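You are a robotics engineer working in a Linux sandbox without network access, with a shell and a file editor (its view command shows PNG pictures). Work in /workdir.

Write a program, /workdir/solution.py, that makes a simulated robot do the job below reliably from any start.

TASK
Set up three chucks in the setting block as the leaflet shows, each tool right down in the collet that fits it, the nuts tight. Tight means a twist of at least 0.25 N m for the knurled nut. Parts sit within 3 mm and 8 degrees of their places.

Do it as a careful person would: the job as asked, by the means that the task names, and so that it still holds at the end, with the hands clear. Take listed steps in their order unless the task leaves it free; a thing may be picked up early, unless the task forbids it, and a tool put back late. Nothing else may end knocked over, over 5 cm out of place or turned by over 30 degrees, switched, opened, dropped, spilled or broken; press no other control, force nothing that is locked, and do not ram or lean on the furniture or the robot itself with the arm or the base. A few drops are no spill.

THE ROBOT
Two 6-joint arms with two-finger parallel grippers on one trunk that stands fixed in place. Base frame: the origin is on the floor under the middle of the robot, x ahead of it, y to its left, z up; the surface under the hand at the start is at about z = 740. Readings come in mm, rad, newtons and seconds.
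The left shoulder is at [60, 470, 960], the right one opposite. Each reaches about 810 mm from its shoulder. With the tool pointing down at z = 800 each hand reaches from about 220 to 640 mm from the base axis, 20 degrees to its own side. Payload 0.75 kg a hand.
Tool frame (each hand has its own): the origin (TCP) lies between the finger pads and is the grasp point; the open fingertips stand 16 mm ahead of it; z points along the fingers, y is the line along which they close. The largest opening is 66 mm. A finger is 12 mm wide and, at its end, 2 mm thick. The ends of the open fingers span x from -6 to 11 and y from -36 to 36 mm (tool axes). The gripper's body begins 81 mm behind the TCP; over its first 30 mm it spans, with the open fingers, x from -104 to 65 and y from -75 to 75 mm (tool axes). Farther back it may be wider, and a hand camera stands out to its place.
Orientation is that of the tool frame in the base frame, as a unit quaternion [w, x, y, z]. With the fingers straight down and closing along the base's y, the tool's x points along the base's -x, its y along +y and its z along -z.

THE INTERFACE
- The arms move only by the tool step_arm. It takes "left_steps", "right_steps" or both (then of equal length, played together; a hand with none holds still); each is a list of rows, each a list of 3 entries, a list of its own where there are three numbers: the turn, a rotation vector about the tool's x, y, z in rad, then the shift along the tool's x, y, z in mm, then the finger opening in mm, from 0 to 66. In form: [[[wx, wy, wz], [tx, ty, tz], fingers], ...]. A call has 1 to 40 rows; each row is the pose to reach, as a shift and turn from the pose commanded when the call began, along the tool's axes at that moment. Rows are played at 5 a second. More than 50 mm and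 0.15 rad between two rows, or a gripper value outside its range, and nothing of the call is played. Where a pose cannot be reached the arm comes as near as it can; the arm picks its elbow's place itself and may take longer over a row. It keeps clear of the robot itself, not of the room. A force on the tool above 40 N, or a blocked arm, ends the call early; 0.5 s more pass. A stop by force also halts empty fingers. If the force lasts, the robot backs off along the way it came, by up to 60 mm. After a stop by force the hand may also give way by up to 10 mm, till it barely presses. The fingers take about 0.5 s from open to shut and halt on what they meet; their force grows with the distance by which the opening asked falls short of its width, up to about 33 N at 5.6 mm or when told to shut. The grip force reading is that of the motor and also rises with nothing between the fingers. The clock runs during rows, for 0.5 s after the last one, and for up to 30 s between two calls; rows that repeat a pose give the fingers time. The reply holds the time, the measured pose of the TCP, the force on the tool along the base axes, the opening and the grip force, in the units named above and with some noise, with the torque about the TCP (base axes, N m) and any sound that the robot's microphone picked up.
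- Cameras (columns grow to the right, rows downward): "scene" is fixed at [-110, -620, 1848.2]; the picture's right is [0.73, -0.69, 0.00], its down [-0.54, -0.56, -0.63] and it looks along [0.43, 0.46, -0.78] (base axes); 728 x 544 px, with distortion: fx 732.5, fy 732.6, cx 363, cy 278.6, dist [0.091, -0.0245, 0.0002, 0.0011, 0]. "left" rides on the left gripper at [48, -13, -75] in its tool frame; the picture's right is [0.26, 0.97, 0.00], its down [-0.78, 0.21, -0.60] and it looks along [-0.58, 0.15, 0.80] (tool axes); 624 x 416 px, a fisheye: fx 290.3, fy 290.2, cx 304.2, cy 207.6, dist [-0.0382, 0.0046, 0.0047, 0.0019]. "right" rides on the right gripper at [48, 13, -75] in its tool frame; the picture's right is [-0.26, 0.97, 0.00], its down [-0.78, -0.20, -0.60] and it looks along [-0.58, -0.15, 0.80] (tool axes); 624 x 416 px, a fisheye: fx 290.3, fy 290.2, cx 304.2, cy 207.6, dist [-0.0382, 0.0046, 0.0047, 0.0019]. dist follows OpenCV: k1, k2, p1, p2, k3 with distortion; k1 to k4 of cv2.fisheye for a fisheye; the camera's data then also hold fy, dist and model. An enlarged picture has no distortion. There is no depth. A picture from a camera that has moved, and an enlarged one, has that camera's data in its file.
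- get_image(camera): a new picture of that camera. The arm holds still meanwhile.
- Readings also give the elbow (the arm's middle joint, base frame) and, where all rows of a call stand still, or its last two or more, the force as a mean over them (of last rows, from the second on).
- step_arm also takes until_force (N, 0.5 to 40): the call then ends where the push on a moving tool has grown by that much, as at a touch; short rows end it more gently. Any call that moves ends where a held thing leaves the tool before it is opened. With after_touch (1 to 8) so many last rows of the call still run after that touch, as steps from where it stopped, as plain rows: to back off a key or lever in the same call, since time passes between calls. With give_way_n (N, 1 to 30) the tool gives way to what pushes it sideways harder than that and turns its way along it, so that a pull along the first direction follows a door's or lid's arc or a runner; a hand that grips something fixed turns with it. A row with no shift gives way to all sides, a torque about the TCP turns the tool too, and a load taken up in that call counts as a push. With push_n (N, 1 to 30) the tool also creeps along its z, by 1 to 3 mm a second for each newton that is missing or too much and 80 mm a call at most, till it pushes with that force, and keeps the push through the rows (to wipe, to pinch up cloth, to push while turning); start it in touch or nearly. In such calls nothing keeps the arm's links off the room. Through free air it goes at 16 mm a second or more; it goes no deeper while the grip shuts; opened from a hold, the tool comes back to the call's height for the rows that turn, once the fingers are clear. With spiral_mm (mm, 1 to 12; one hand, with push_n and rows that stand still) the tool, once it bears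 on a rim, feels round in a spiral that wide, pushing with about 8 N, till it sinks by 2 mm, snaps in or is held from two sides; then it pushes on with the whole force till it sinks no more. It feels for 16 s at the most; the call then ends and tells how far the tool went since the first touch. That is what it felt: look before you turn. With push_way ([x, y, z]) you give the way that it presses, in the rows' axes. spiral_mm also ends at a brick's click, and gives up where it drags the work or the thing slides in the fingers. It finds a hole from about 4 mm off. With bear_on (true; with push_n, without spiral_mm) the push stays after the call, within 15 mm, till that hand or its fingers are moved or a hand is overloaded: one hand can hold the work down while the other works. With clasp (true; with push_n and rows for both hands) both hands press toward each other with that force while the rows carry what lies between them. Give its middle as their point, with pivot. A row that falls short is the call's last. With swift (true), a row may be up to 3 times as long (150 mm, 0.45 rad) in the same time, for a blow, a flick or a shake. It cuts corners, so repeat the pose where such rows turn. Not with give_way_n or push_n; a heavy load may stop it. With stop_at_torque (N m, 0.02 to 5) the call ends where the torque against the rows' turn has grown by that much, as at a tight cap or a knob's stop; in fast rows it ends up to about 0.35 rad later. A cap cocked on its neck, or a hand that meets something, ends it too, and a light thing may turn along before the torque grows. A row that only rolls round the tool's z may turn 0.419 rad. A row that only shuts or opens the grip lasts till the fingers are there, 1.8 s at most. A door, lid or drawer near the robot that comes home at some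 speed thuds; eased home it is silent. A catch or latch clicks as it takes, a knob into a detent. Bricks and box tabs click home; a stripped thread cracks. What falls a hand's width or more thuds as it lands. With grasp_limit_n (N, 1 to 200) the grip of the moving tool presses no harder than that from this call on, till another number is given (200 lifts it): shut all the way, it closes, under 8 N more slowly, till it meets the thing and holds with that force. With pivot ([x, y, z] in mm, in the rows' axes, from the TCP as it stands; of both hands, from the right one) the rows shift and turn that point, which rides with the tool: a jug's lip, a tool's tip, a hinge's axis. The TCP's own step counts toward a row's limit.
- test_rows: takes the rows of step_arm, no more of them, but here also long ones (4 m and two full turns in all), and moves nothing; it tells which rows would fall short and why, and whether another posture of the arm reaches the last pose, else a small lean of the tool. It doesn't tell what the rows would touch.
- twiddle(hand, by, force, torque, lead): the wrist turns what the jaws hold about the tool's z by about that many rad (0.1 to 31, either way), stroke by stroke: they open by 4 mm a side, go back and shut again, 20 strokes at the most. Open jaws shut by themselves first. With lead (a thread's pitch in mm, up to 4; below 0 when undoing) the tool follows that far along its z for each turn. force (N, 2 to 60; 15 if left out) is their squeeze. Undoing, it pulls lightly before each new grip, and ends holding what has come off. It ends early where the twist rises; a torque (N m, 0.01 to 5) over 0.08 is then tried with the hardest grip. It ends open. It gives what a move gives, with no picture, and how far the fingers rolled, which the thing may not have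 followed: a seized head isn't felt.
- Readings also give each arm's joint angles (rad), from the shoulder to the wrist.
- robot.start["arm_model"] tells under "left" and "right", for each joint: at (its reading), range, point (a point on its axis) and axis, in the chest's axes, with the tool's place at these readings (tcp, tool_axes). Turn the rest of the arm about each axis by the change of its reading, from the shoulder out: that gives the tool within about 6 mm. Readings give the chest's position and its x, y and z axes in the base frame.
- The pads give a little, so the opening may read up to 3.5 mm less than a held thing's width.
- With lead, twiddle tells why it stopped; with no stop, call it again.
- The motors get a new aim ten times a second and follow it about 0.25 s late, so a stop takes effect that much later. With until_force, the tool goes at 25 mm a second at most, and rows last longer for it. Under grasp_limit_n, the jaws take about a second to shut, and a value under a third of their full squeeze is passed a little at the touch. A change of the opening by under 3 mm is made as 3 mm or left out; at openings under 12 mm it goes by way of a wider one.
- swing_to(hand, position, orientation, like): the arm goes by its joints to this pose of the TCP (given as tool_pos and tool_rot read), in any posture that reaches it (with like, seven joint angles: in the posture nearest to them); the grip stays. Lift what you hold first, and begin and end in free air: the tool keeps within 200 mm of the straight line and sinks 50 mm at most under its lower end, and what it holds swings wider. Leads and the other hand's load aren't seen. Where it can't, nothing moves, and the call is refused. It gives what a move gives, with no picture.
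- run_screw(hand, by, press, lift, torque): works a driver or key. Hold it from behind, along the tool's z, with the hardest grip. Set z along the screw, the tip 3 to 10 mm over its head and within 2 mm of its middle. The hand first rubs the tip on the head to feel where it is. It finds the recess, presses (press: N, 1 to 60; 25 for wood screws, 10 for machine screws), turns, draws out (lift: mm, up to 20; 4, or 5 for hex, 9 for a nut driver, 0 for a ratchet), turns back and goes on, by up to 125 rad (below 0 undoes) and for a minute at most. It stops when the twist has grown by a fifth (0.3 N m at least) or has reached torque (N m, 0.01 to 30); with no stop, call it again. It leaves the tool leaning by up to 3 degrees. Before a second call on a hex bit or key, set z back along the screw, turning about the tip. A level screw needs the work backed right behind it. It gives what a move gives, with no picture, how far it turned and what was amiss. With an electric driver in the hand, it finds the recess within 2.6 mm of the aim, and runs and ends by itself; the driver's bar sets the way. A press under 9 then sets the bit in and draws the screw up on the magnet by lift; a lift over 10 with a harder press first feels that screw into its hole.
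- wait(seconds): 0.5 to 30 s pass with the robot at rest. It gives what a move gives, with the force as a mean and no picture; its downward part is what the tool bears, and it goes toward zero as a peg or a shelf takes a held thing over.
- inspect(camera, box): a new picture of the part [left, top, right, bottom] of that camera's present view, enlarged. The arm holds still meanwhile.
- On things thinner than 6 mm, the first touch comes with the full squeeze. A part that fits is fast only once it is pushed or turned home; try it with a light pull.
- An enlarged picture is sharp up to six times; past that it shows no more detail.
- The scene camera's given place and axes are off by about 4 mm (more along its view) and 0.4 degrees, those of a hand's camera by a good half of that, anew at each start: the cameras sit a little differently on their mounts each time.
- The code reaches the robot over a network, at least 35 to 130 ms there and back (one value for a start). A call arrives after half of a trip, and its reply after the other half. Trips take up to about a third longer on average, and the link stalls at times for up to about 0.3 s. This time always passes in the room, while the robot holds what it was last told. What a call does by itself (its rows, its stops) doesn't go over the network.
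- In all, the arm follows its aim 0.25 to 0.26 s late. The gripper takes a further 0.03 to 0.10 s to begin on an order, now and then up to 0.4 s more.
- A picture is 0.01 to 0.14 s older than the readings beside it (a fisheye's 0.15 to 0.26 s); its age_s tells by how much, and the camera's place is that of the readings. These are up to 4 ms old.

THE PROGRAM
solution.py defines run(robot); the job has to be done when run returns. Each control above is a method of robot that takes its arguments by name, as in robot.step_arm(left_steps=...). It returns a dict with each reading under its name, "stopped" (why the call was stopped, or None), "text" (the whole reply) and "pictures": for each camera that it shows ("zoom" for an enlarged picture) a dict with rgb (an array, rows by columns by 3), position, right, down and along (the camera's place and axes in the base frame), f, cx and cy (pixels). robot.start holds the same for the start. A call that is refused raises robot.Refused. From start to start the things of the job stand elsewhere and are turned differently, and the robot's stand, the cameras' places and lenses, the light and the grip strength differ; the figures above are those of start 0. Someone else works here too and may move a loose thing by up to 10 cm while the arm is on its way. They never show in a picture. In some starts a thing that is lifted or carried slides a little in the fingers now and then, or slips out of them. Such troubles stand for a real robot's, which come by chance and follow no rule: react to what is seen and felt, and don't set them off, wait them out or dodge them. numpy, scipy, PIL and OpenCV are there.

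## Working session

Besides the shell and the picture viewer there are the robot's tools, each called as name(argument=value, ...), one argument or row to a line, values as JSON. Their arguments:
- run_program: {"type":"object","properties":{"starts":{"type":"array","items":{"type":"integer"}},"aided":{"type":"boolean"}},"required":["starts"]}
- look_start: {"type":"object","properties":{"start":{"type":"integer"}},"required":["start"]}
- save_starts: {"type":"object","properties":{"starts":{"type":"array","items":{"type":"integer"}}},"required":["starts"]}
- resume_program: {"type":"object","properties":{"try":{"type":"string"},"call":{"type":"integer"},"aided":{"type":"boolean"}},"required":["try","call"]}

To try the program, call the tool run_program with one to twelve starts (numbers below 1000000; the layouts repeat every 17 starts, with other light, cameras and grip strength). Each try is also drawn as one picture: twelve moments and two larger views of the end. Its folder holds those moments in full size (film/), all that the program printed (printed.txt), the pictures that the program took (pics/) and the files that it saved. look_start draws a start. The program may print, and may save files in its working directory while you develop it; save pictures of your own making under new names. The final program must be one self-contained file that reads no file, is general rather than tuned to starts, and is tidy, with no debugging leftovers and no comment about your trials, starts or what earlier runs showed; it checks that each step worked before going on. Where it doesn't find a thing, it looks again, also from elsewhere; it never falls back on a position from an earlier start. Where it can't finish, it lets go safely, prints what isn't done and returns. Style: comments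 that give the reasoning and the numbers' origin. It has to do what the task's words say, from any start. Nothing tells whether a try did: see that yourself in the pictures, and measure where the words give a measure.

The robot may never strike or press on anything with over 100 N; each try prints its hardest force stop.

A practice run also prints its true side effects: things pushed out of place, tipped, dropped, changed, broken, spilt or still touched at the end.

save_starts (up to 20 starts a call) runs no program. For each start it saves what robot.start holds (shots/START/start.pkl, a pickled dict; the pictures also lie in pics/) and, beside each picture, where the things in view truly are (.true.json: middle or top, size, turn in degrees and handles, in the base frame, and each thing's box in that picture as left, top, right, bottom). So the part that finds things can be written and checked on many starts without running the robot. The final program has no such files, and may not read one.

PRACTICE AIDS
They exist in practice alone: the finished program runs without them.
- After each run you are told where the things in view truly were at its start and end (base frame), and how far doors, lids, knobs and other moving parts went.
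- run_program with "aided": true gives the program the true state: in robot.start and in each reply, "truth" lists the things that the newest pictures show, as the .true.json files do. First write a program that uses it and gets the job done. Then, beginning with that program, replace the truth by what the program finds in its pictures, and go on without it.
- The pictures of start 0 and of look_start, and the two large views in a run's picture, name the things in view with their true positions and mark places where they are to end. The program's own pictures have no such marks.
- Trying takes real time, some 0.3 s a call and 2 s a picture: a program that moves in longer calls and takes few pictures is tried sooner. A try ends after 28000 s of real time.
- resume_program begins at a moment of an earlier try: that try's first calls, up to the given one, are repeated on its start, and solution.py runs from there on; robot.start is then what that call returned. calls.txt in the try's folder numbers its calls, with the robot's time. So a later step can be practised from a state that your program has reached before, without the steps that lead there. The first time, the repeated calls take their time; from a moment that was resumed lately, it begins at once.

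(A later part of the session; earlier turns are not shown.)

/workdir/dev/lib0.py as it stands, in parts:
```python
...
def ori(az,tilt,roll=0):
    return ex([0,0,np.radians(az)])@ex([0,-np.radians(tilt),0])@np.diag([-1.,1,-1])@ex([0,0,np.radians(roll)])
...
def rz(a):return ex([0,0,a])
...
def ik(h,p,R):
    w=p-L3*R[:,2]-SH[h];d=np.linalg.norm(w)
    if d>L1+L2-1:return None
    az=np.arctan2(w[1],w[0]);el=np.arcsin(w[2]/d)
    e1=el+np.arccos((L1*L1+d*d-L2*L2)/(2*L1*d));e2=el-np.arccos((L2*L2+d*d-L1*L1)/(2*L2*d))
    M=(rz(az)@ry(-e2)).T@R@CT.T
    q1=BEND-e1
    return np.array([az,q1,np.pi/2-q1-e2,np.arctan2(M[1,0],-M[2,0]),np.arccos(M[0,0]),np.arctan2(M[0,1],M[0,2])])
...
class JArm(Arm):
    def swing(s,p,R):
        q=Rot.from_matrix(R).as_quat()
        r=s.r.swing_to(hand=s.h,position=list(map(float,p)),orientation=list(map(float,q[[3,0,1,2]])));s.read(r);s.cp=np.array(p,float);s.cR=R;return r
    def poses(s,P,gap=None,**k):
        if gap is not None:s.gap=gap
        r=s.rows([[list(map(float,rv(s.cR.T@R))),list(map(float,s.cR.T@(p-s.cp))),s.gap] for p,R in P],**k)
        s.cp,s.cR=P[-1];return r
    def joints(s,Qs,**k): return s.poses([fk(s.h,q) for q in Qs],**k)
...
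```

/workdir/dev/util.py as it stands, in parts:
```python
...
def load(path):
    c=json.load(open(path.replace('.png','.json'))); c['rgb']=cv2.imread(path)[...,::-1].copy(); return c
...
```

run_program(
  starts=[13],
)

```text
start 13: the program ran to its end; ended at 128 s after 143 calls; force stops 0; side effects: none; picture: runs/010_start13/film.png
truly, at the start (base frame, mm): chuck body middle [363.0, 193.0, 773.0], turned -77.0 degrees; small collet middle [525.0, 115.0, 760.0], turned -9.0 degrees; edge finder middle [538.0, -233.0, 790.0], turned -102.0 degrees; chuck body middle [570.0, 275.0, 773.0], turned 43.0 degrees; medium collet middle [315.0, 21.0, 760.0], turned 101.0 degrees; reamer middle [484.0, -221.0, 794.0], turned -102.0 degrees; chuck body middle [616.0, -40.0, 773.0], turned 153.0 degrees; large collet middle [393.0, 64.0, 760.0], turned 2.0 degrees; test bar middle [592.0, -244.0, 788.0], turned -102.0 degrees; knurled nut middle [395.0, -4.0, 752.0], turned -82.0 degrees; knurled nut middle [366.0, -98.0, 752.0], turned -113.0 degrees; knurled nut middle [374.0, -230.0, 752.0], turned 89.0 degrees; locking pin middle [400.0, 366.0, 764.0], turned -90.0 degrees; pin rest middle [400.0, 355.0, 752.0], turned -90.0 degrees; chuck block middle [525.0, 182.0, 755.0], turned -90.0 degrees; letter t type middle [367.0, 481.0, 767.0], turned -90.0 degrees
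truly, at the end (base frame, mm): chuck body middle [363.0, 193.0, 773.0], turned -77.0 degrees; small collet middle [525.0, 115.0, 760.0], turned -9.0 degrees; edge finder middle [538.0, -233.0, 790.0], turned -102.0 degrees; chuck body middle [570.0, 275.0, 773.0], turned 43.0 degrees; medium collet middle [315.0, 21.0, 760.0], turned 101.0 degrees; reamer middle [484.0, -221.0, 794.0], turned -102.0 degrees; chuck body middle [616.0, -40.0, 773.0], turned 153.0 degrees; large collet middle [393.0, 64.0, 760.0], turned 2.0 degrees; test bar middle [592.0, -244.0, 788.0], turned -102.0 degrees; knurled nut middle [395.0, -4.0, 752.0], turned -82.0 degrees; knurled nut middle [366.0, -98.0, 752.0], turned -113.0 degrees; knurled nut middle [374.0, -230.0, 752.0], turned 89.0 degrees; tool block middle [538.0, -233.0, 757.0], turned -102.0 degrees; locking pin middle [400.0, 366.0, 764.0], turned -90.0 degrees; locator screw middle [458.0, -375.0, 767.0], turned -90.0 degrees; screw block middle [458.0, -375.0, 754.0], turned -90.0 degrees
```

```bash
cd /workdir; cat runs/010_start13/out.txt | sed 's/  */ /g' | cut -c1-150
```

```text
swing [ 5.8 8.2 1.7 -17. 6.4 19. ] [ 5.8 8.2 1.7 -17. 6.4 19. ] [-2.2 0.2 -5.2] [0.8 1.6 2. ] 2.5
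zero [ 4.9 8.3 2.5 -6.7 5.5 6.9] [ 4.9 8.3 2.5 -6.7 5.5 6.9] [-2.4 -0.1 -5.7] [-0.8 1.2 1.1] 3.3
zero [ 5.1 7.7 3.4 -8.3 5.4 8.7] [ 5.1 7.7 3.4 -8.3 5.4 8.7] [-2.6 -0.2 -5.7] [0.5 0.6 0.5] 4.0
zero [ 4.9 7.9 3.9 -10.2 4.8 10.5] [ 4.9 7.9 3.9 -10.2 4.8 10.5] [-2.6 -0.3 -5.9] [0.5 0.7 2.3] 4.8
zero [ 6.2 8.1 5.1 -28.7 5.5 28.8] [ 6.2 8.1 5.1 -28.7 5.5 28.8] [-2.7 -0.4 -6.1] [0.6 0.9 1.2] 5.6
tiny [ 5.4 9. 3.5 -16.3 6.3 16.2] [ 5.4 9. 3.5 -16.4 6.3 16.3] [-2.5 -0.4 -6.3] [0.8 1. 1.1] 6.4
tiny [ 5.2 8.9 3.9 -17.2 5.9 17. ] [ 5.2 9. 3.9 -17.4 5.9 17.2] [-2.5 -0.5 -6.4] [-0.8 1.1 0.8] 7.2
tiny [ 5.2 9. 4.7 -19.8 5.4 19.7] [ 5.2 9. 4.7 -20.1 5.3 20. ] [-2.6 -0.6 -6.6] [0.8 0.3 1.8] 8.0
tiny [ 5.1 9. 5.1 -20.7 5. 20.5] [ 5.1 9. 5.1 -21.1 4.9 20.9] [-2.6 -0.7 -6.7] [ 0.2 -0.2 0.6] 8.8
tiny [ 4.5 10.1 5.2 -23.9 3.8 23.4] [ 4.5 10.2 5.2 -24.3 3.7 23.9] [-2.4 -0.8 -7.2] [0.1 1. 1.1] 9.5
tiny [ 5. 10.3 3.4 -12.6 8.2 12.5] [ 5. 10.5 3.5 -13.1 8.1 13.1] [-2.5 -0.9 -7.2] [ 0.3 -0.2 -0.2] 10.3
.3 [ 4.8 10. 3.6 -11.6 8.2 11.5] [ 4.8 10.7 4. -15. 7.5 14.9] [-2.5 -1. -7.1] [0. 1. 0.8] 11.1
.3 [ 3.8 9.1 5.6 -20.4 3.9 19.4] [ 3.8 10.4 6.1 -26.6 2.5 25.8] [-2.3 -1.1 -6.8] [-0.4 0.6 1.4] 11.9
.3 [ 4.3 8.8 3.5 -6.2 8.9 5.6] [ 4.3 10.7 4.4 -15.3 6.9 14.9] [-2.4 -1.2 -6.6] [-0.2 -0.1 0.6] 12.7
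.3 [ 4.3 8.4 3.3 -4.3 9.3 3.6] [ 4.3 10.9 4.5 -16.2 6.7 15.9] [-2.4 -1.2 -6.4] [-0.1 0.5 0.4] 13.4
.3 [ 3.7 7.8 5.5 -24. 2.9 24.9] [ 3.7 10.9 6.8 -38.9 -0.3 40.1] [-2.1 -0.9 -5.9] [-0.3 -0.1 1.1] 14.2
.3 [ 4.6 7.3 5.2 -25.9 5.7 26.5] [ 4.6 11. 6.8 -43.7 1.9 44.7] [-2.2 -1. -5.7] [-0.3 0.4 1.2] 15.0
.3 [ 4.8 5.9 5.8 -23.6 6.4 24.4] [ 4.8 10.2 7.7 -44.3 2. 45.5] [-2.4 -1.1 -5.3] [0.7 0.1 1.5] 15.8
.3 [ 4.2 5.6 4.8 -9.7 7.6 10.4] [ 4.2 10.5 7. -33.4 2.5 34.6] [-2.4 -1.2 -5.2] [-0.8 0. 1.9] 16.6
.3 [ 3.8 5.2 4.6 -3.7 7.4 2.4] [ 3.8 10.7 7. -30.3 1.7 29.6] [-2.4 -1.2 -5. ] [ 0. -0.1 1.7] 17.4
.3 [ 3.8 4.6 5.1 -3.5 7.4 2.2] [ 3.8 10.7 7.8 -33.1 1.2 32.4] [-2.5 -1.3 -4.9] [-0.4 -0.9 1.1] 18.1
.3 [ 3.2 6.4 6.2 -9.1 3.3 8.3] [ 3.2 13.1 9.2 -41.7 -3.6 41.6] [-2.5 -1.2 -5.8] [-0.4 0.1 0.4] 18.9
.3 [ 3.7 6.3 5.1 -17.2 5.6 15.5] [ 3.7 13.5 8.3 -52.8 -1.8 51.8] [-2.1 -1.2 -5.3] [-0.4 -0.3 1.1] 19.7
5x.3 [ 3.9 6.9 5.3 -20.8 3.9 21.8] [ 3.9 17.2 9.7 -71.7 -6.5 73.8] [-2.2 -0.9 -5.5] [ 0.6 -0.2 1.3] 21.3
5x.3 [ 3.6 7.5 2.6 -11.4 4.2 9.8] [ 3.6 20.8 8.3 -78.1 -9.2 77.9] [-1.8 -0.4 -5. ] [-0.4 1. 1.3] 22.9
5x.3 [ 4. 6.7 3.4 -24.5 4.4 24.4] [ 4. 23. 10.3 -107.4 -11.8 109.1] [-1.7 -0.5 -4.6] [-0.1 0.4 0.8] 24.4
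5x.3 [ 3.5 6.8 2.3 -19.6 4.8 19.1] [ 3.5 26.2 10.4 -119.3 -14.2 120.8] [-1.4 -0.5 -4.4] [ 0.2 -0.5 1.4] 26.0
5x.3 [ 3.5 6.8 3.4 -11.8 5.2 12.5] [ 3.5 29.3 12.7 -128.6 -16.6 131.6] [-1.9 -0.8 -5. ] [-0.2 0. 1.6] 27.6
5x.3 [ 4.2 8.1 2.4 -25.5 6.9 25.5] [ 4.2 33.7 12.8 -160. -17.6 162.6] [-1.5 -0.7 -5.1] [0.3 0.5 1. ] 29.2
5x.3 [ 2.6 6.9 2.3 -1.8 4.9 0.1] [ 2.6 35.6 13.8 -154.5 -22.2 155.6] [-1.6 -0.8 -4.8] [0.2 0.1 1.6] 30.7
5x.3 [ 3.6 5.9 2.7 -16.7 6.5 18.7] [ 3.6 37.8 15.3 -188. -23.2 193.1] [-1.5 -0.8 -4.2] [-0.2 0.7 2.3] 32.3
3 [ 3.6 4.5 2.1 -6.6 7.7 8.4] [ 3.6 42.7 16.9 -216.8 -26.9 222.3] [-1.5 -0.8 -3.5] [1. 0.9 1. ] 33.1
3 [ 3.5 6.4 2.9 -28.8 5.1 28.1] [ 3.5 50.9 19.6 -279.8 -34.1 283.5] [-1.3 -0.6 -4.1] [0.2 0. 0.8] 33.9
3 [ 3.2 4.7 2.3 -16. 6.1 15. ] [ 3.2 55.7 20.9 -310.1 -37.4 313.9] [-1.2 -0.7 -3.3] [-0.2 -0.2 1.1] 34.6
3 [ 3.2 6.7 0.3 0.1 6.7 -0.2] [ 3.2 64.2 20.8 -338.9 -40.7 344.4] [-1.2 -0.5 -4. ] [0.5 0.6 0.1] 35.4
3 [ 2.7 7. 1.3 -20.1 3.7 19.6] [ 2.7 71.1 23.4 -406.2 -47.4 411.8] [-1. -0.3 -3.9] [0.6 0.7 0.8] 36.2
3 [ 3.8 9.6 -2.3 27.9 6.2 -28.5] [ 3.8 80.3 21.5 -407.1 -48.1 413.2] [-1.6 0.1 -5.1] [0.2 0.1 1.2] 37.2
3 [ 3.2 9.4 -1.8 15.7 4.6 -19.3] [ 3.2 86.7 23.5 -470. -52.5 473.6] [-1.3 0.1 -4.8] [-0.6 0.3 1.8] 38.0
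3 [ 2.6 8. -1.2 21. 2.4 -24.4] [ 2.6 92. 25.6 -517. -57.1 521.4] [-1.4 0.1 -4.3] [0.9 0.5 2.4] 38.7
6x.5 [ 2.4 8. 0.5 30.6 3.5 -33.7] [ 2.4 98.9 28.6 -561. -58.1 566.3] [-1.8 -0.7 -5.1] [ 0.5 -0.1 1.5] 40.5
6x.5 [ 2.1 7.5 -0.2 23. 2.6 -24.3] [ 2.1 105.3 29.1 -623.3 -60.5 630.9] [-1.4 -0.4 -4.4] [0.6 0.5 1.8] 42.3
6x.5 [ 2.1 6.5 1.8 1.8 2. -5.8] [ 2.1 111.2 32.2 -699.9 -62.3 705.5] [-1.5 -0.5 -4.1] [0.9 0.1 1.4] 44.1
6x.5 [ 1.8 7.3 0.5 34.1 1.3 -35.3] [ 1.8 119. 31.9 -723.5 -63.6 732.4] [-1.7 -0.7 -4.7] [ 0.2 -0.4 1.2] 45.9
6x.5 [ 3.1 5.7 1.7 22.1 1.9 -25.1] [ 3.1 124.4 34. -791.4 -63.2 799.1] [-2.1 -0.3 -4. ] [0.7 0.4 0.3] 47.7
6x.5 [ 2.8 6.2 1.9 28.8 0.6 -31.6] [ 2.8 132. 35.1 -840.3 -64.3 848.8] [-2.3 -0.5 -4.5] [-0.2 0. 0.6] 49.4
6x.5 [ 2.2 5.4 3.1 7.3 -0.6 -10.3] [ 2.2 138.4 37. -916.7 -64.9 925.6] [-2.2 -0.5 -4.1] [0.7 0.3 0.9] 51.2
6x.5 [ 1.6 4. 2.2 33. -2.4 -36.2] [ 1.6 144.2 36.8 -945. -65.6 954.3] [-2.2 -0.6 -3.6] [-0.1 -0.1 0.9] 53.0
j3 +1 [ 1.6 4.2 2.9 25.3 -2.3 -30.4] [ 1.6 4.2 2.9 27.3 -2.3 -30.4] [-2.3 -0.7 -3.8] [ 0. -0.3 1.3] 53.8
j3 +1 [ 1.6 5.7 4. -6.1 -0.8 -1.1] [ 1.6 5.7 4. -2.1 -0.8 -1.1] [-2.2 -0.7 -4.4] [0.3 0.1 1.1] 54.7
j3 +1 [ 2.1 5.9 2.5 25.1 -0.2 -33.7] [ 2.1 5.9 2.5 31.1 -0.2 -33.7] [-2.2 -0.8 -4.5] [ 0.8 -0.8 1. ] 55.4
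j3 +1 [ 1.5 6.2 2.7 -22. -3.3 18.5] [ 1.5 6.2 2.7 -14. -3.3 18.5] [-2. 0.1 -4. ] [-0.4 0.2 0.3] 56.2
j3 +1 [ 1.4 6.2 3.6 -31. -3.2 25.5] [ 1.4 6.2 3.6 -21. -3.2 25.5] [-2.1 -0. -4.1] [ 0.5 -0.1 1.4] 57.0
j3 +1 [ 2. 7.1 2.9 -24.1 -1.6 27.5] [ 2. 7.1 2.9 -12.1 -1.6 27.5] [-2.1 0. -4.4] [-0.6 -0.2 0.2] 57.8
j3 +1 [ 2.1 7.3 3.1 -22.8 -1.5 24.9] [ 2.1 7.3 3.1 -8.8 -1.5 24.9] [-2.1 -0. -4.6] [0. 0.8 0.3] 58.6
j3 +1 [ 2.1 7.4 3.7 -30.5 -1.3 30.6] [ 2.1 7.4 3.7 -14.5 -1.3 30.6] [-2.2 -0.1 -4.7] [-1.1 0. -0.8] 59.3
j3 +1 [ 1.8 6.7 5.6 -41.1 -1.3 39.1] [ 1.8 6.7 5.6 -23.1 -1.3 39.1] [-2.4 -0.5 -4.8] [ 0.2 -0.2 -0.4] 60.1
j3 +1 [ 1.3 7.9 3.1 24.2 -2.4 -16.7] [ 1.3 7.9 3.1 44.2 -2.4 -16.7] [-2.6 -1.1 -5.9] [-1.1 -0.3 0.6] 60.9
j3 +1 [ 0.2 7.7 3.6 13.9 -5.4 -15.1] [ 0.2 7.7 3.6 35.9 -5.4 -15.1] [-2.6 -1.1 -5.8] [0.9 0.4 0. ] 61.7
j3 +1 [ 0. 8. 3.9 6.9 -5.4 -10.2] [ 0. 8. 3.9 30.9 -5.4 -10.2] [-2.5 -1.2 -6. ] [1. 0.3 0.6] 62.5
j3 -1 [ 0. 8.2 4.6 3. -5.3 -4.3] [ 0. 8.2 4.6 25. -5.3 -4.3] [-2.7 -1.3 -6.2] [ 0.4 -0.6 0.7] 63.2
j3 -1 [ 0. 8.1 5.2 1. -5.2 -0.2] [ 0. 8.1 5.2 21. -5.2 -0.2] [-2.8 -1.4 -6.4] [0.8 1.1 1.2] 64.0
j3 -1 [ 0.5 8.1 6.7 12.2 -4.2 -9.3] [ 0.5 8.1 6.7 30.2 -4.2 -9.3] [-3.3 -2. -7. ] [-0.3 0.3 0.9] 64.8
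j3 -1 [ 1.5 8.1 6.3 25. -1.3 -18.2] [ 1.5 8.1 6.3 41. -1.3 -18.2] [-3.3 -2.1 -7. ] [-0.7 -0.6 0.6] 65.6
j3 -1 [ 1.5 8.4 6.4 25.2 -1.2 -16.3] [ 1.5 8.4 6.4 39.2 -1.2 -16.3] [-3.3 -2.1 -7.2] [-1.5 -0.5 0.8] 66.3
j3 -1 [ 1. 8.4 6.2 5. -2.5 -12.4] [ 1. 8.4 6.2 17. -2.5 -12.4] [-3.1 -1.8 -6.8] [-0.4 0.1 0.8] 67.1
j3 -1 [ 1. 8.7 6.2 5.2 -2.4 -10.6] [ 1. 8.7 6.2 15.2 -2.4 -10.6] [-3.1 -1.8 -6.9] [ 0.1 -1.3 0.2] 67.9
j3 -1 [ 1. 8.8 7.1 -2.3 -2.3 3.7] [ 1. 8.8 7.1 5.7 -2.3 3.7] [-3.2 -2. -7.2] [-1.2 -1.6 0.6] 68.7
j3 -1 [ 0.8 9. 6.8 0.5 -2.4 2.8] [ 0.8 9. 6.8 6.5 -2.4 2.8] [-3.1 -2. -7.2] [-1. -1.1 0.5] 69.5
j3 -1 [ 0.8 9.2 6.8 0.7 -2.4 4.6] [ 0.8 9.2 6.8 4.7 -2.4 4.6] [-3.2 -2. -7.4] [-2.1 -0.4 0.7] 70.2
j3 -1 [ 0.7 8.9 6.9 20.4 -2.8 -10.5] [ 0.7 8.9 6.9 22.4 -2.8 -10.5] [-3.4 -2.4 -7.6] [-1.6 -1.4 0.1] 71.0
j3 -1 [ 0.8 9.3 4.7 44.8 -2.9 -41.9] [ 0.8 9.3 4.7 44.8 -2.9 -41.9] [-3.2 -2.2 -7.5] [-0.7 -0.6 0.6] 71.8
j4 +1 [ 0.8 9.2 5.3 40.9 -4.8 -37.9] [ 0.8 9.2 5.3 40.9 -2.8 -37.9] [-3.6 -2. -7.7] [-0.3 -0.5 -0.1] 72.6
j4 +1 [ -0.1 9.3 7.1 -13.8 -8.1 11.4] [ -0.1 9.3 7.1 -13.8 -4.1 11.4] [-3.6 -1.5 -7.5] [0.6 0.6 0. ] 73.4
j4 +1 [ 1. 8.8 7.8 -15.5 -6. 14.7] [ 1. 8.8 7.8 -15.5 -0. 14.7] [-3.8 -1.4 -7.3] [0.6 0. 1.2] 74.1
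j4 +1 [ 1.2 8.9 7.4 -0.6 -4.9 3.4] [ 1.2 8.9 7.4 -0.6 3.1 3.4] [-3.8 -1.6 -7.5] [-0.2 -0.7 0.4] 75.1
j4 +1 [ 0.4 9.5 5.8 20.9 0.3 -15. ] [ 0.4 9.5 5.8 20.9 10.3 -15. ] [-2.6 -2.7 -7.5] [0.6 0.7 0.6] 75.9
j4 +1 [ 1.1 9.8 6.5 12.7 0.7 -9. ] [ 1.1 9.8 6.5 12.7 12.7 -9. ] [-2.9 -2.5 -7.7] [-0.6 -0.1 0.7] 76.7
j4 +1 [ 1.1 9.8 6.5 12.7 -1.3 -9. ] [ 1.1 9.8 6.5 12.7 12.7 -9. ] [-3.2 -2.3 -7.8] [-0.7 0. 0.2] 77.5
j4 +1 [ 1.1 10. 6.5 11.1 -3.3 -7.4] [ 1.1 10. 6.5 11.1 12.7 -7.4] [-3.5 -2. -7.9] [-0.8 -0.9 0.6] 78.2
j4 +1 [ 1. 10.3 7. 1.4 -5.2 1.7] [ 1. 10.3 7. 1.4 12.8 1.7] [-3.8 -1.7 -8.1] [-0.2 0.4 -0.7] 79.0
j4 +1 [ 0.5 10.6 6.4 38.1 0.8 -31.5] [ 0.5 10.6 6.4 38.1 20.8 -31.5] [-3.1 -3.4 -8.6] [-0.8 -1.3 0.6] 79.8
j4 +1 [ 0.1 10.6 6.4 37.6 -1.4 -31.2] [ 0.1 10.6 6.4 37.6 20.6 -31.2] [-3.2 -3.2 -8.7] [-0.5 -0.6 0.9] 80.6
j4 +1 [ 0.7 10.6 5.9 43. -2.3 -39.2] [ 0.7 10.6 5.9 43. 21.7 -39.2] [-3.5 -2.8 -8.7] [-0.2 0.5 -0.1] 81.4
j4 -1 [ 0.5 10.7 6.2 40.3 -0.4 -36.6] [ 0.5 10.7 6.2 40.3 21.6 -36.6] [-3.2 -3.2 -8.7] [0. 0. 0.5] 82.2
j4 -1 [ -0.1 10.7 6.7 34.9 0.5 -28.6] [ -0.1 10.7 6.7 34.9 20.5 -28.6] [-3. -3.6 -8.7] [-0.6 -1.6 -0.2] 82.9
j4 -1 [ 0.5 10.5 6.3 33.6 -4.3 -37.8] [ 0.5 10.5 6.3 33.6 13.7 -37.8] [-3.7 -2.5 -8.6] [-0.1 0.2 1.7] 83.7
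j4 -1 [ 0.5 10.5 6.3 33.6 -2.3 -37.8] [ 0.5 10.5 6.3 33.6 13.7 -37.8] [-3.4 -2.8 -8.5] [0.3 0.2 0.9] 84.5
j4 -1 [ 0.8 10.8 7.1 25.5 0.8 -22.9] [ 0.8 10.8 7.1 25.5 14.8 -22.9] [-3.2 -3.2 -8.7] [-0.7 -0.7 1.2] 85.3
j4 -1 [ 0.3 10.8 6.8 26.2 1.6 -25.7] [ 0.3 10.8 6.8 26.2 13.6 -25.7] [-2.8 -3.4 -8.6] [-0.1 -1.8 1.3] 86.1
j4 -1 [ 0.3 10.8 6.8 26.2 3.6 -25.7] [ 0.3 10.8 6.8 26.2 13.6 -25.7] [-2.5 -3.7 -8.5] [ 0.1 -1.5 0.4] 86.8
j4 -1 [ 0.3 10.8 6.8 26.2 5.6 -25.7] [ 0.3 10.8 6.8 26.2 13.6 -25.7] [-2.3 -3.9 -8.4] [-0.8 0.1 1.5] 87.6
j4 -1 [ 0.3 10.8 6.7 3.2 0.9 -11.5] [ 0.3 10.8 6.7 3.2 6.9 -11.5] [-2.7 -2.8 -8.1] [ 0.6 0.6 -0.6] 88.4
j4 -1 [ 0.8 10.8 5.6 28. 3.5 -36.4] [ 0.8 10.8 5.6 28. 7.5 -36.4] [-2.5 -3.2 -8.1] [0.7 0.1 0.3] 89.2
j4 -1 [ 1.2 11.1 5.2 34.5 6.5 -40.1] [ 1.2 11.1 5.2 34.5 8.5 -40.1] [-2.2 -3.4 -8.1] [ 0.8 -0.9 0.5] 90.0
j4 -1 [ 0.4 10.7 6.7 62.2 -1.6 -59.5] [ 0.4 10.7 6.7 62.2 -1.6 -59.5] [-3.7 -3.5 -9.2] [-1.4 -0.5 0.6] 90.8
j5 +1 [ 0.4 10.7 6.7 62.2 -1.6 -61.5] [ 0.4 10.7 6.7 62.2 -1.6 -59.5] [-3.7 -3.5 -9.2] [-0.8 -1. -0.7] 91.5
j5 +1 [ 0.2 10.6 6.4 64.9 -1.8 -66.2] [ 0.2 10.6 6.4 64.9 -1.8 -62.2] [-3.6 -3.5 -9.1] [-0.8 -0.4 0. ] 92.3
j5 +1 [ -0.1 11.5 7.1 -11.6 -7.4 10. ] [ -0.1 11.5 7.1 -11.6 -7.4 16. ] [-3.7 -1.8 -8.6] [0.3 0.2 0.1] 93.1
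j5 +1 [ 0.9 11.8 6.1 2.8 -5.4 -6.3] [ 0.9 11.8 6.1 2.8 -5.4 1.7] [-3.7 -1.7 -8.6] [0.3 1.3 0. ] 93.9
j5 +1 [ 0.1 11.7 7.5 -15.4 -5.7 13.5] [ 0.1 11.7 7.5 -15.4 -5.7 23.5] [-3.6 -2. -8.7] [ 0.1 -0.2 0.8] 94.7
j5 +1 [ 0.1 11.7 7.5 -15.4 -5.7 11.5] [ 0.1 11.7 7.5 -15.4 -5.7 23.5] [-3.6 -2. -8.7] [-0.3 -1.1 0.3] 95.4
j5 +1 [ 1. 11.9 7.7 -3.1 -1.3 3.3] [ 1. 11.9 7.7 -3.1 -1.3 17.3] [-3.5 -2.5 -8.9] [-0.6 -0.1 0.3] 96.2
j5 +1 [ 0.3 11.7 6.6 14.9 -3.8 -18.8] [ 0.3 11.7 6.6 14.9 -3.8 -2.8] [-3.5 -2.5 -8.9] [-1.4 0. 0.1] 97.0
j5 +1 [ 0.3 11.9 6.6 13.1 -3.7 -19. ] [ 0.3 11.9 6.6 13.1 -3.7 -1. ] [-3.5 -2.5 -9. ] [-0.8 -0.4 1.7] 97.8
j5 +1 [ 0.3 11.9 6.6 13.1 -3.7 -21. ] [ 0.3 11.9 6.6 13.1 -3.7 -1. ] [-3.5 -2.5 -9. ] [-0.6 -1. 1. ] 98.5
j5 +1 [ -0.4 11.7 6.5 17.6 -0.5 -13.7] [-0.4 11.7 6.5 17.6 -0.5 8.3] [-2.8 -3.2 -8.8] [-0.3 -1.1 0.5] 99.3
j5 +1 [ -0.4 12. 6.5 15.8 -0.5 -13.9] [-0.4 12. 6.5 15.8 -0.5 10.1] [-2.8 -3.2 -8.9] [-0.3 -1.3 1.1] 100.1
j5 -1 [ -0.2 12.1 6.2 17.1 -0.4 -13.1] [-0.2 12.1 6.2 17.1 -0.4 8.9] [-2.8 -3.1 -8.9] [-1.2 -0.7 0.9] 100.9
j5 -1 [ -0.2 12.1 6.2 17.1 -0.4 -11.1] [-0.2 12.1 6.2 17.1 -0.4 8.9] [-2.8 -3.1 -8.9] [-0.2 -0.4 -0.1] 101.7
j5 -1 [-0.2 12.1 6.2 17.1 -0.4 -9.1] [-0.2 12.1 6.2 17.1 -0.4 8.9] [-2.8 -3.1 -8.9] [-0.2 -0.9 0.4] 102.5
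j5 -1 [ -0.3 12.5 6. -16. -0.5 18.7] [ -0.3 12.5 6. -16. -0.5 34.7] [-2.4 -2.5 -8.4] [ 0.4 0.6 -0.2] 103.5
j5 -1 [ -0. 12.7 5.9 -24.8 0.1 22.8] [ -0. 12.7 5.9 -24.8 0.1 36.8] [-2.3 -2.3 -8.3] [ 0.5 0.1 -0.8] 104.3
j5 -1 [ -0. 12.7 6.5 -28.6 0.2 28.7] [ -0. 12.7 6.5 -28.6 0.2 40.7] [-2.4 -2.4 -8.4] [ 0.8 1.1 -0.4] 105.1
j5 -1 [ -0.1 12. 7.7 35.9 -1.1 -32.5] [ -0.1 12. 7.7 35.9 -1.1 -22.5] [-3.5 -3.7 -9.7] [-0.9 0.1 0.1] 105.9
j5 -1 [ -0.1 12. 7.7 35.9 -1.1 -30.5] [ -0.1 12. 7.7 35.9 -1.1 -22.5] [-3.5 -3.7 -9.7] [-0.9 -0.2 0. ] 106.6
j5 -1 [ 0.5 12.2 6.2 14. -1.8 -15.3] [ 0.5 12.2 6.2 14. -1.8 -9.3] [-3.2 -2.6 -8.9] [ 0. -0.5 0.5] 107.4
j5 -1 [ 0.9 12.5 6.4 16.4 0.1 -11.2] [ 0.9 12.5 6.4 16.4 0.1 -7.2] [-3.2 -2.8 -9.1] [-0.2 -0.8 0.5] 108.2
j5 -1 [ 0.9 12.5 6.4 16.4 0.1 -9.2] [ 0.9 12.5 6.4 16.4 0.1 -7.2] [-3.2 -2.8 -9.1] [ 0.2 -0.5 1.3] 109.0
j5 -1 [ 0.3 12.2 6.5 10.9 -1.8 -6.3] [ 0.3 12.2 6.5 10.9 -1.8 -6.3] [-3.2 -2.7 -9. ] [ 0. -0.1 1.4] 109.8
j0 +1 [-1.5 12.2 6.6 0. -1.4 2.6] [ 0.5 12.2 6.6 0. -1.4 2.6] [-2.4 -3.3 -8.8] [-0.3 -0.3 -0.2] 110.5
j0 +1 [-3.9 12.5 6.6 -2.9 -0.8 7.1] [ 0.1 12.5 6.6 -2.9 -0.8 7.1] [-1.4 -4.3 -8.9] [0.5 0. 0.5] 111.3
j0 +1 [ -5.8 12.8 6.8 -25.2 -5.2 21.7] [ 0.2 12.8 6.8 -25.2 -5.2 21.7] [-1.2 -4.1 -8.9] [-0.4 0.2 0.9] 112.1
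j0 +1 [-8.2 12.7 5.3 2.3 -6.8 -5.1] [-0.2 12.7 5.3 2.3 -6.8 -5.1] [-0.4 -4.9 -8.9] [-0.2 -1. 0.3] 112.9
j0 +1 [ -6.6 12.6 8. -26.4 -6.2 29.3] [ 3.4 12.6 8. -26.4 -6.2 29.3] [-1.3 -4.6 -9.2] [ 0.3 -0.7 1.1] 113.6
j0 +1 [ -7.4 13. 7.3 -14.4 -4. 17.6] [ 4.6 13. 7.3 -14.4 -4. 17.6] [-0.6 -5.3 -9.3] [-0.6 -1.5 1.3] 114.4
j0 +1 [-3.1 12. 8.1 11.5 1.6 -8.4] [10.9 12. 8.1 11.5 1.6 -8.4] [-1.8 -4.9 -9.3] [-0.3 -0.3 0.2] 115.2
j0 +1 [ -4.7 13. 6.7 21.6 -2.6 -14.6] [ 11.3 13. 6.7 21.6 -2.6 -14.6] [-1.6 -4.9 -9.7] [-0.6 -1.4 0.7] 116.0
j0 +1 [ -3.9 13.2 5.6 47.9 -1.8 -38. ] [ 14.1 13.2 5.6 47.9 -1.8 -38. ] [-1.9 -4.9 -9.9] [-0.7 -1.6 1.2] 116.8
j0 +1 [ -3.6 13.5 4.5 56.4 -0.4 -44.8] [ 16.4 13.5 4.5 56.4 -0.4 -44.8] [-1.6 -4.8 -9.8] [-0.6 -1.1 0.1] 117.5
j0 +1 [ -5.1 13.4 6.7 -10.1 -1.9 6.3] [ 16.9 13.4 6.7 -10.1 -1.9 6.3] [-1.1 -4.6 -9.3] [ 0.3 -1.1 1.3] 118.3
j0 +1 [ -5.7 13.9 6.2 16.4 -2.4 -11.3] [ 18.3 13.9 6.2 16.4 -2.4 -11.3] [-1.1 -5.2 -9.9] [-0.7 -0.8 -0.4] 119.1
j0 -1 [-3. 14. 6.2 16.9 -1.2 -9.4] [19. 14. 6.2 16.9 -1.2 -9.4] [-2. -4.3 -9.9] [-0.9 -0.2 0.3] 119.9
j0 -1 [ -1.3 14. 5.3 25. -2.2 -24.4] [ 18.7 14. 5.3 25. -2.2 -24.4] [-2.6 -3.4 -9.8] [-1. -1.3 0. ] 120.7
j0 -1 [ 0.3 13.2 7. -5.4 -5. 0.2] [18.3 13.2 7. -5.4 -5. 0.2] [-3.7 -2.3 -9.5] [-0.8 -0.1 0.1] 121.4
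j0 -1 [ 2.8 13.4 6.2 14.8 -3.7 -13.5] [ 18.8 13.4 6.2 14.8 -3.7 -13.5] [-4.4 -1.7 -9.7] [-0.6 -1.2 0.1] 122.2
j0 -1 [ 5.1 14.6 4.5 43. -2.3 -39.4] [ 19.1 14.6 4.5 43. -2.3 -39.4] [ -5.1 -1.1 -10.2] [-1.2 -0.6 0.3] 123.0
j0 -1 [ 3.4 13.9 5.3 29.7 -6.2 -28.1] [ 15.4 13.9 5.3 29.7 -6.2 -28.1] [ -5. -1.2 -10. ] [-0.5 -0.6 1.3] 123.8
j0 -1 [ 6.3 14.1 4.9 17.2 2.1 -18.5] [ 16.3 14.1 4.9 17.2 2.1 -18.5] [-4.7 -0.8 -9.4] [0.7 0.9 0.3] 124.5
j0 -1 [ 6.7 14.2 4.6 16.3 0.2 -20.6] [ 14.7 14.2 4.6 16.3 0.2 -20.6] [-5. -0.3 -9.4] [0.3 0.1 0.4] 125.3
j0 -1 [ 7.1 13.9 5. 12.6 -0.8 -18.1] [ 13.1 13.9 5. 12.6 -0.8 -18.1] [-5.4 -0. -9.4] [ 0.3 -0.1 0.1] 126.1
j0 -1 [ 6.3 14.4 4.5 21.1 0.4 -25.2] [ 10.3 14.4 4.5 21.1 0.4 -25.2] [-4.9 -0.6 -9.6] [0.2 0.5 0. ] 126.9
j0 -1 [ 3.6 14.2 5.3 19.2 -2.2 -17.9] [ 5.6 14.2 5.3 19.2 -2.2 -17.9] [-4.5 -1.4 -9.8] [-0.8 -1. -1.4] 127.7
j0 -1 [ 5.5 14.4 5. 32.2 1.4 -25.8] [ 5.5 14.4 5. 32.2 1.4 -25.8] [-4.7 -1.3 -9.9] [-1.2 -1.6 0.4] 128.5
```

```bash
cd /workdir; python3 - <<'E'
import pickle
s=pickle.load(open('shots/2/start.pkl','rb'))
for k,v in s.items():
    if k not in('pictures','text','arm_model'):print(k,v)
print({k:v for k,v in s['pictures']['right'].items() if k!='rgb'})
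print(s['arm_model']['right'])
E
tail -5 runs/010_start13/calls.txt
```

```text
stopped None
clock 0.0
left_tool_pos [379.2, 288.2, 1019.3]
left_tool_rot [-0.009, 0.002, 1.0, 0.005]
left_wrist_force [-0.8, 0.6, -0.2]
left_ft_torque [-0.02, 0.0, -0.01]
left_finger_gap 65.9
left_finger_force 0.1
left_joint angles [0.518, 0.047, 0.0, 1.649, 0.0, 1.464, 0.513]
left_elbow [124.2, 433.0, 1257.0]
right_tool_pos [349.1, -37.6, 984.4]
right_tool_rot [-0.007, -0.004, 1.0, -0.01]
right_wrist_force [0.4, -0.1, -0.1]
right_ft_torque [-0.03, -0.02, 0.02]
right_finger_gap 65.9
right_finger_force 0.0
right_joint angles [0.981, 0.632, 0.0, 0.881, 0.002, 1.653, 0.972]
right_elbow [184.9, -283.0, 1166.9]
chest position [0.0, 0.1, 960.0]
chest axes [[1.0, 0.0, 0.0], [0.0, 1.0, 0.0], [0.0, 0.0, 1.0]]
{'position': array([ 303.3,  -23.7, 1059.6]), 'right': array([ 0.2495,  0.9681, -0.0218]), 'down': array([ 0.7854, -0.1891,  0.5894]), 'along': array([ 0.5665, -0.1641, -0.8076]), 'f': 290.3, 'cx': 304.2, 'cy': 207.6, 'fy': 290.2, 'dist': array([-0.0382,  0.0046,  0.0047,  0.0019]), 'model': 'fisheye', 'age_s': 0.246}
{'at': [0.9807, 0.63251, 0.0, 0.88052, 0.00105, 1.65213, 0.97267], 'range': [[-3.05433, 3.05433], [-1.81514, 1.22173], [0.0, 0.0], [0.03491, 3.10669], [-3.05433, 3.05433], [-1.8326, 2.19911], [-3.05433, 3.05433]], 'point': [[60.0, -470.0, -48.1], [60.0, -470.0, 0.0], [60.0, -470.0, 0.0], [185.4, -282.7, 206.8], [296.5, -116.8, 218.3], [352.0, -33.9, 224.1], [350.6, -35.9, 119.4]], 'axis': [[0.0, 0.0, 1.0], [-0.8309, 0.5564, 0.0], [0.0, 0.0, 0.0], [-0.8309, 0.5564, 0.0], [0.5555, 0.8295, 0.0577], [-0.831, 0.5563, 0.0011], [-0.014, -0.019, -0.9997]], 'slides': [False, False, False, False, False, False, False], 'tcp': [349.3, -37.7, 24.4], 'tool_axes': [[-0.9999, -0.0072, 0.0133], [-0.0074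, 0.9998, -0.0189], [-0.0132, -0.019, -0.9997]]}
139 125.3 s step_arm
140 126.1 s step_arm
141 126.9 s step_arm
142 127.7 s step_arm
143 128.5 s step_arm
```

```bash
cd /workdir; cat dev/lib0.py > solution.py; cat >> solution.py <<'E'
def run(robot):
    f=open('out.txt','w')
    a=JArm(robot,'right')
    a.swing(np.array([450,-100,900.]),ori(0,35))
    def rep(t):
        print(t,np.round((a.qr-ik(a.h,a.cp,a.cR))*1e3).astype(int),np.round((a.qr-q0)*1e3).astype(int),a.p-a.cp,file=f)
    q0=ik(a.h,a.cp,a.cR);print(q0,file=f)
    rep('swing')
    for i in range(3):a.poses([(a.cp,a.cR)]);rep('zero')
    for i in range(5):a.poses([(a.cp+[0,0,-.01],a.cR)]);rep('tiny')
    for i in range(5):a.poses([(a.cp,rz(1e-5)@a.cR)]);rep('tinyrot')
    for i in range(10):a.poses([(a.cp+[0,0,-.5],a.cR)]);rep('z.5  ')
    for i in range(10):a.poses([(a.cp+[0,.5,0],a.cR)]);rep('y.5  ')
    for i in range(10):a.poses([(a.cp+[.5,0,0],a.cR)]);rep('x.5  ')
    for j in (5,4):
      q0=ik(a.h,a.cp,a.cR)
      for s in (1,-1):
        for i in range(10):
            q=ik(a.h,a.cp,a.cR);q[j]+=s*.002;a.joints([q]);rep('j%d %+d'%(j,s))
E
```

```text
(no output)
```

run_program(
  starts=[13],
)

```text
start 13: the program ran to its end; ended at 67 s after 84 calls; force stops 0; side effects: none; picture: runs/011_start13/film.png
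truly, at the start (base frame, mm): chuck body middle [363.0, 193.0, 773.0], turned -77.0 degrees; small collet middle [525.0, 115.0, 760.0], turned -9.0 degrees; edge finder middle [538.0, -233.0, 790.0], turned -102.0 degrees; chuck body middle [570.0, 275.0, 773.0], turned 43.0 degrees; medium collet middle [315.0, 21.0, 760.0], turned 101.0 degrees; reamer middle [484.0, -221.0, 794.0], turned -102.0 degrees; chuck body middle [616.0, -40.0, 773.0], turned 153.0 degrees; large collet middle [393.0, 64.0, 760.0], turned 2.0 degrees; test bar middle [592.0, -244.0, 788.0], turned -102.0 degrees; knurled nut middle [395.0, -4.0, 752.0], turned -82.0 degrees; knurled nut middle [366.0, -98.0, 752.0], turned -113.0 degrees; knurled nut middle [374.0, -230.0, 752.0], turned 89.0 degrees; locking pin middle [400.0, 366.0, 764.0], turned -90.0 degrees; pin rest middle [400.0, 355.0, 752.0], turned -90.0 degrees; chuck block middle [525.0, 182.0, 755.0], turned -90.0 degrees; letter t type middle [367.0, 481.0, 767.0], turned -90.0 degrees
truly, at the end (base frame, mm): chuck body middle [363.0, 193.0, 773.0], turned -77.0 degrees; small collet middle [525.0, 115.0, 760.0], turned -9.0 degrees; edge finder middle [538.0, -233.0, 790.0], turned -102.0 degrees; chuck body middle [570.0, 275.0, 773.0], turned 43.0 degrees; medium collet middle [315.0, 21.0, 760.0], turned 101.0 degrees; reamer middle [484.0, -221.0, 794.0], turned -102.0 degrees; chuck body middle [616.0, -40.0, 773.0], turned 153.0 degrees; large collet middle [393.0, 64.0, 760.0], turned 2.0 degrees; test bar middle [592.0, -244.0, 788.0], turned -102.0 degrees; knurled nut middle [395.0, -4.0, 752.0], turned -82.0 degrees; knurled nut middle [366.0, -98.0, 752.0], turned -113.0 degrees; knurled nut middle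 [374.0, -230.0, 752.0], turned 89.0 degrees; tool block middle [538.0, -233.0, 757.0], turned -102.0 degrees; locking pin middle [400.0, 366.0, 764.0], turned -90.0 degrees; pin rest middle [400.0, 355.0, 752.0], turned -90.0 degrees; locator screw middle [458.0, -375.0, 767.0], turned -90.0 degrees
```

```bash
cd /workdir; cat runs/011_start13/out.txt | sed 's/  */ /g' | cut -c1-150
```

```text
[ 0.9 0.5 1.5 -0.7 0.8 1.3]
swing [ 4 6 1 7 4 -9] [ 4 6 1 7 4 -9] [-3.2 0.6 -4.8]
zero [ 4 6 3 7 2 -9] [ 4 6 3 7 2 -9] [-3.2 0.5 -5.1]
zero [ 4 8 3 7 2 -9] [ 4 8 3 7 2 -9] [-3.2 0.3 -5.3]
zero [ 4 8 3 7 2 -9] [ 4 8 3 7 2 -9] [-3.3 0.2 -5.3]
tiny [ 4 8 3 7 2 -9] [ 4 8 3 7 2 -9] [-3.3 0. -5.5]
tiny [ 4 8 5 7 2 -9] [ 4 8 5 7 2 -9] [-3.3 -0.1 -5.7]
tiny [ 3 8 5 7 2 -9] [ 3 8 5 7 2 -9] [-3.3 -0.2 -6. ]
tiny [ 3 8 5 7 2 -9] [ 3 8 5 7 2 -9] [-3.3 -0.3 -6.1]
tiny [ 3 8 5 7 2 -9] [ 3 8 5 7 2 -9] [-3.3 -0.4 -6.2]
tinyrot [ 3 8 5 7 2 -9] [ 3 8 5 7 2 -9] [-3.3 -0.5 -6.5]
tinyrot [ 3 8 5 7 2 -9] [ 3 8 5 7 2 -9] [-3.2 -0.6 -6.6]
tinyrot [ 3 8 6 7 2 -9] [ 3 8 6 7 2 -9] [-3.2 -0.7 -6.8]
tinyrot [ 3 8 6 7 2 -9] [ 3 8 6 7 2 -9] [-3.2 -0.8 -6.9]
tinyrot [ 3 8 6 5 2 -7] [ 3 8 6 5 2 -7] [-3.2 -0.9 -7.1]
z.5 [ 3 9 5 6 3 -8] [ 3 10 6 5 2 -7] [-3.3 -0.9 -6.8]
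z.5 [ 3 9 4 7 2 -7] [ 3 10 6 5 0 -5] [-3.1 -0.8 -6.8]
z.5 [ 3 8 4 6 0 -7] [ 3 10 6 3 -3 -4] [-2.6 -0.3 -6.1]
z.5 [ 3 7 3 6 1 -8] [ 3 10 6 3 -3 -4] [-2.6 -0.4 -5.8]
z.5 [ 3 7 5 7 2 -9] [ 3 11 8 3 -3 -4] [-2.6 -0.5 -5.5]
z.5 [ 3 7 4 8 3 -10] [ 3 11 8 3 -3 -4] [-2.9 -0.5 -5.4]
z.5 [ 3 6 4 9 4 -12] [ 3 11 8 3 -3 -4] [-2.9 -0.6 -5.1]
z.5 [ 3 7 3 8 1 -11] [ 3 13 8 2 -7 -2] [-2.7 -0.5 -5.2]
z.5 [ 3 8 3 7 2 -10] [ 3 15 8 0 -7 0] [-2.6 -0.5 -5.7]
z.5 [ 3 8 2 8 3 -8] [ 3 15 8 0 -7 3] [-2.5 -0.7 -5.2]
y.5 [ 2 8 6 8 2 -8] [ 3 17 10 0 -7 3] [-2.7 -1.1 -6.2]
y.5 [ 2 7 8 7 1 -8] [ 3 17 10 0 -7 3] [-2.7 -1.7 -6.6]
y.5 [ 1 6 10 7 0 -7] [ 3 17 10 0 -7 3] [-2.8 -2.3 -6.7]
y.5 [ 0 5 12 6 -2 -7] [ 3 17 10 0 -8 3] [-2.7 -3.1 -6.8]
y.5 [ 0 7 14 6 -2 -7] [ 3 20 10 0 -7 3] [-2.9 -4. -9.1]
y.5 [-1 7 16 6 -3 -7] [ 3 22 10 0 -7 3] [-2.9 -4.5 -9.1]
y.5 [-1 6 19 5 0 -7] [ 3 22 10 0 -3 3] [-3. -5.5 -9.2]
y.5 [-2 5 19 5 -1 -7] [ 3 22 8 0 -3 3] [-2.9 -5.9 -9.1]
y.5 [-3 6 21 4 0 -7] [ 3 24 8 0 -1 3] [ -3. -6.4 -10.2]
y.5 [-3 6 21 4 -1 -6] [ 3 25 6 0 -1 3] [ -2.9 -6.8 -10.2]
x.5 [-2 7 17 4 2 -5] [ 3 27 1 0 2 3] [ -2.6 -5.9 -10. ]
x.5 [-2 10 17 3 2 -4] [ 3 31 -1 0 2 3] [ -2.9 -5.5 -10.5]
x.5 [-1 9 17 2 2 -2] [ 3 31 -2 0 2 3] [ -3.3 -5.4 -10.4]
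x.5 [ 0 8 19 2 0 -1] [ 3 31 -2 0 0 3] [ -3.7 -5.4 -10.4]
x.5 [ 1 7 21 1 0 0] [ 3 31 -2 0 0 3] [ -4.1 -5.3 -10.4]
x.5 [ 2 7 20 1 0 2] [ 3 32 -4 0 0 3] [ -4.6 -5.2 -10.6]
x.5 [ 3 8 20 2 0 3] [ 3 34 -6 2 0 3] [ -5. -4.8 -11. ]
x.5 [ 4 7 21 2 0 4] [ 3 34 -6 2 0 3] [ -5.4 -4.7 -10.9]
x.5 [ 4 8 18 2 0 6] [ 3 36 -11 3 0 3] [ -5. -3.1 -10.5]
x.5 [ 5 10 15 4 0 2] [ 3 38 -15 5 0 -2] [ -4.9 -2.5 -10.1]
j5 +1 [ 5 10 15 4 0 0] [ 5 10 15 4 0 2] [ -4.8 -2.5 -10. ]
j5 +1 [ 5 10 14 4 0 -2] [ 5 10 14 4 0 2] [-4.7 -2.4 -9.9]
j5 +1 [ 3 10 14 4 0 -4] [ 3 10 14 4 0 2] [-4.7 -2.4 -9.9]
j5 +1 [ 3 10 14 6 0 -6] [ 3 10 14 6 0 2] [ -4.8 -2.3 -10. ]
j5 +1 [ 3 10 14 6 0 -8] [ 3 10 14 6 0 2] [ -4.7 -2.3 -10. ]
j5 +1 [ 3 10 14 6 0 -10] [ 3 10 14 6 0 2] [ -4.6 -2.2 -10. ]
j5 +1 [ 3 10 12 6 0 -12] [ 3 10 12 6 0 2] [-4.6 -2.2 -9.9]
j5 +1 [ 3 10 12 6 0 -14] [ 3 10 12 6 0 2] [-4.5 -2.1 -9.9]
j5 +1 [ 3 11 12 6 0 -16] [ 3 11 12 6 0 2] [-4.4 -2.1 -9.9]
j5 +1 [ 3 11 12 8 6 -13] [ 3 11 12 8 6 7] [ -4.6 -2.8 -10. ]
j5 -1 [ 3 11 12 8 6 -11] [ 3 11 12 8 6 7] [ -4.5 -2.8 -10. ]
j5 -1 [ 3 11 10 1 -1 -3] [ 3 11 10 1 -1 13] [-3.5 -1.5 -9.2]
j5 -1 [ 3 11 10 1 -1 -1] [ 3 11 10 1 -1 13] [-3.5 -1.5 -9.2]
j5 -1 [ 3 11 12 1 -1 1] [ 3 11 12 1 -1 13] [-3.5 -1.6 -9.3]
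j5 -1 [ 3 11 12 1 -3 3] [ 3 11 12 1 -3 13] [-3.6 -1.6 -9.5]
j5 -1 [ 3 11 12 1 -3 5] [ 3 11 12 1 -3 13] [-3.6 -1.6 -9.6]
j5 -1 [ 3 11 12 1 -3 7] [ 3 11 12 1 -3 13] [-3.6 -1.7 -9.7]
j5 -1 [ 3 11 12 1 -3 9] [ 3 11 12 1 -3 13] [-3.6 -1.8 -9.7]
j5 -1 [ 3 11 12 6 2 -3] [ 3 11 12 6 2 -1] [ -4.2 -2.6 -10.4]
j5 -1 [ 3 11 12 8 2 -1] [ 3 11 12 8 2 -1] [ -4.1 -2.6 -10.4]
j4 +1 [ 3 11 10 8 0 -1] [ 3 11 10 8 2 -1] [ -4. -2.1 -10.4]
j4 +1 [ 1 11 10 8 -2 -1] [ 1 11 10 8 2 -1] [ -3.8 -1.7 -10.3]
j4 +1 [ 1 11 10 8 -4 -1] [ 1 11 10 8 2 -1] [ -3.8 -1.3 -10.3]
j4 +1 [ 1 11 10 8 -8 -1] [ 1 11 10 8 0 -1] [ -3.5 -0.6 -10.2]
j4 +1 [ 1 13 10 2 4 0] [ 1 13 10 2 14 0] [ -3.6 -3.1 -10.1]
j4 +1 [ 1 13 10 6 2 0] [ 1 13 10 6 14 0] [ -3.9 -2.5 -10.3]
j4 +1 [ 1 13 10 6 -2 -1] [ 1 13 10 6 12 -1] [ -3.7 -1.8 -10.2]
j4 +1 [ 1 13 10 6 -5 -1] [ 1 13 10 6 11 -1] [ -3.5 -1.3 -10.2]
j4 +1 [ 1 13 10 6 -7 -1] [ 1 13 10 6 11 -1] [ -3.4 -1. -10.3]
j4 +1 [ 1 13 10 6 -2 -5] [ 1 13 10 6 18 -5] [ -3.8 -2.1 -10.7]
j4 -1 [ 1 13 12 1 0 -1] [ 1 13 12 1 18 -1] [ -3.3 -2.6 -10.4]
j4 -1 [ 1 13 12 1 2 -1] [ 1 13 12 1 18 -1] [ -3.4 -3. -10.4]
j4 -1 [ 1 13 12 4 -2 -1] [ 1 13 12 4 12 -1] [ -3.5 -2.2 -10.3]
j4 -1 [ 1 13 12 4 0 -1] [ 1 13 12 4 12 -1] [ -3.7 -2.6 -10.5]
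j4 -1 [ 1 13 10 6 2 -1] [ 1 13 10 6 12 -1] [ -3.9 -3.1 -10.6]
j4 -1 [ 1 13 10 6 4 -1] [ 1 13 10 6 12 -1] [ -3.9 -3.5 -10.6]
j4 -1 [ 1 13 10 6 6 -1] [ 1 13 10 6 12 -1] [ -4. -3.7 -10.6]
j4 -1 [ 1 13 10 1 2 -1] [ 1 13 10 1 6 -1] [ -2.9 -2.6 -10.3]
j4 -1 [ 1 13 10 1 2 -1] [ 1 13 10 1 4 -1] [ -2.9 -2.9 -10.4]
j4 -1 [ 1 13 10 4 2 -1] [ 1 13 10 4 2 -1] [ -3.3 -2.8 -10.6]
```

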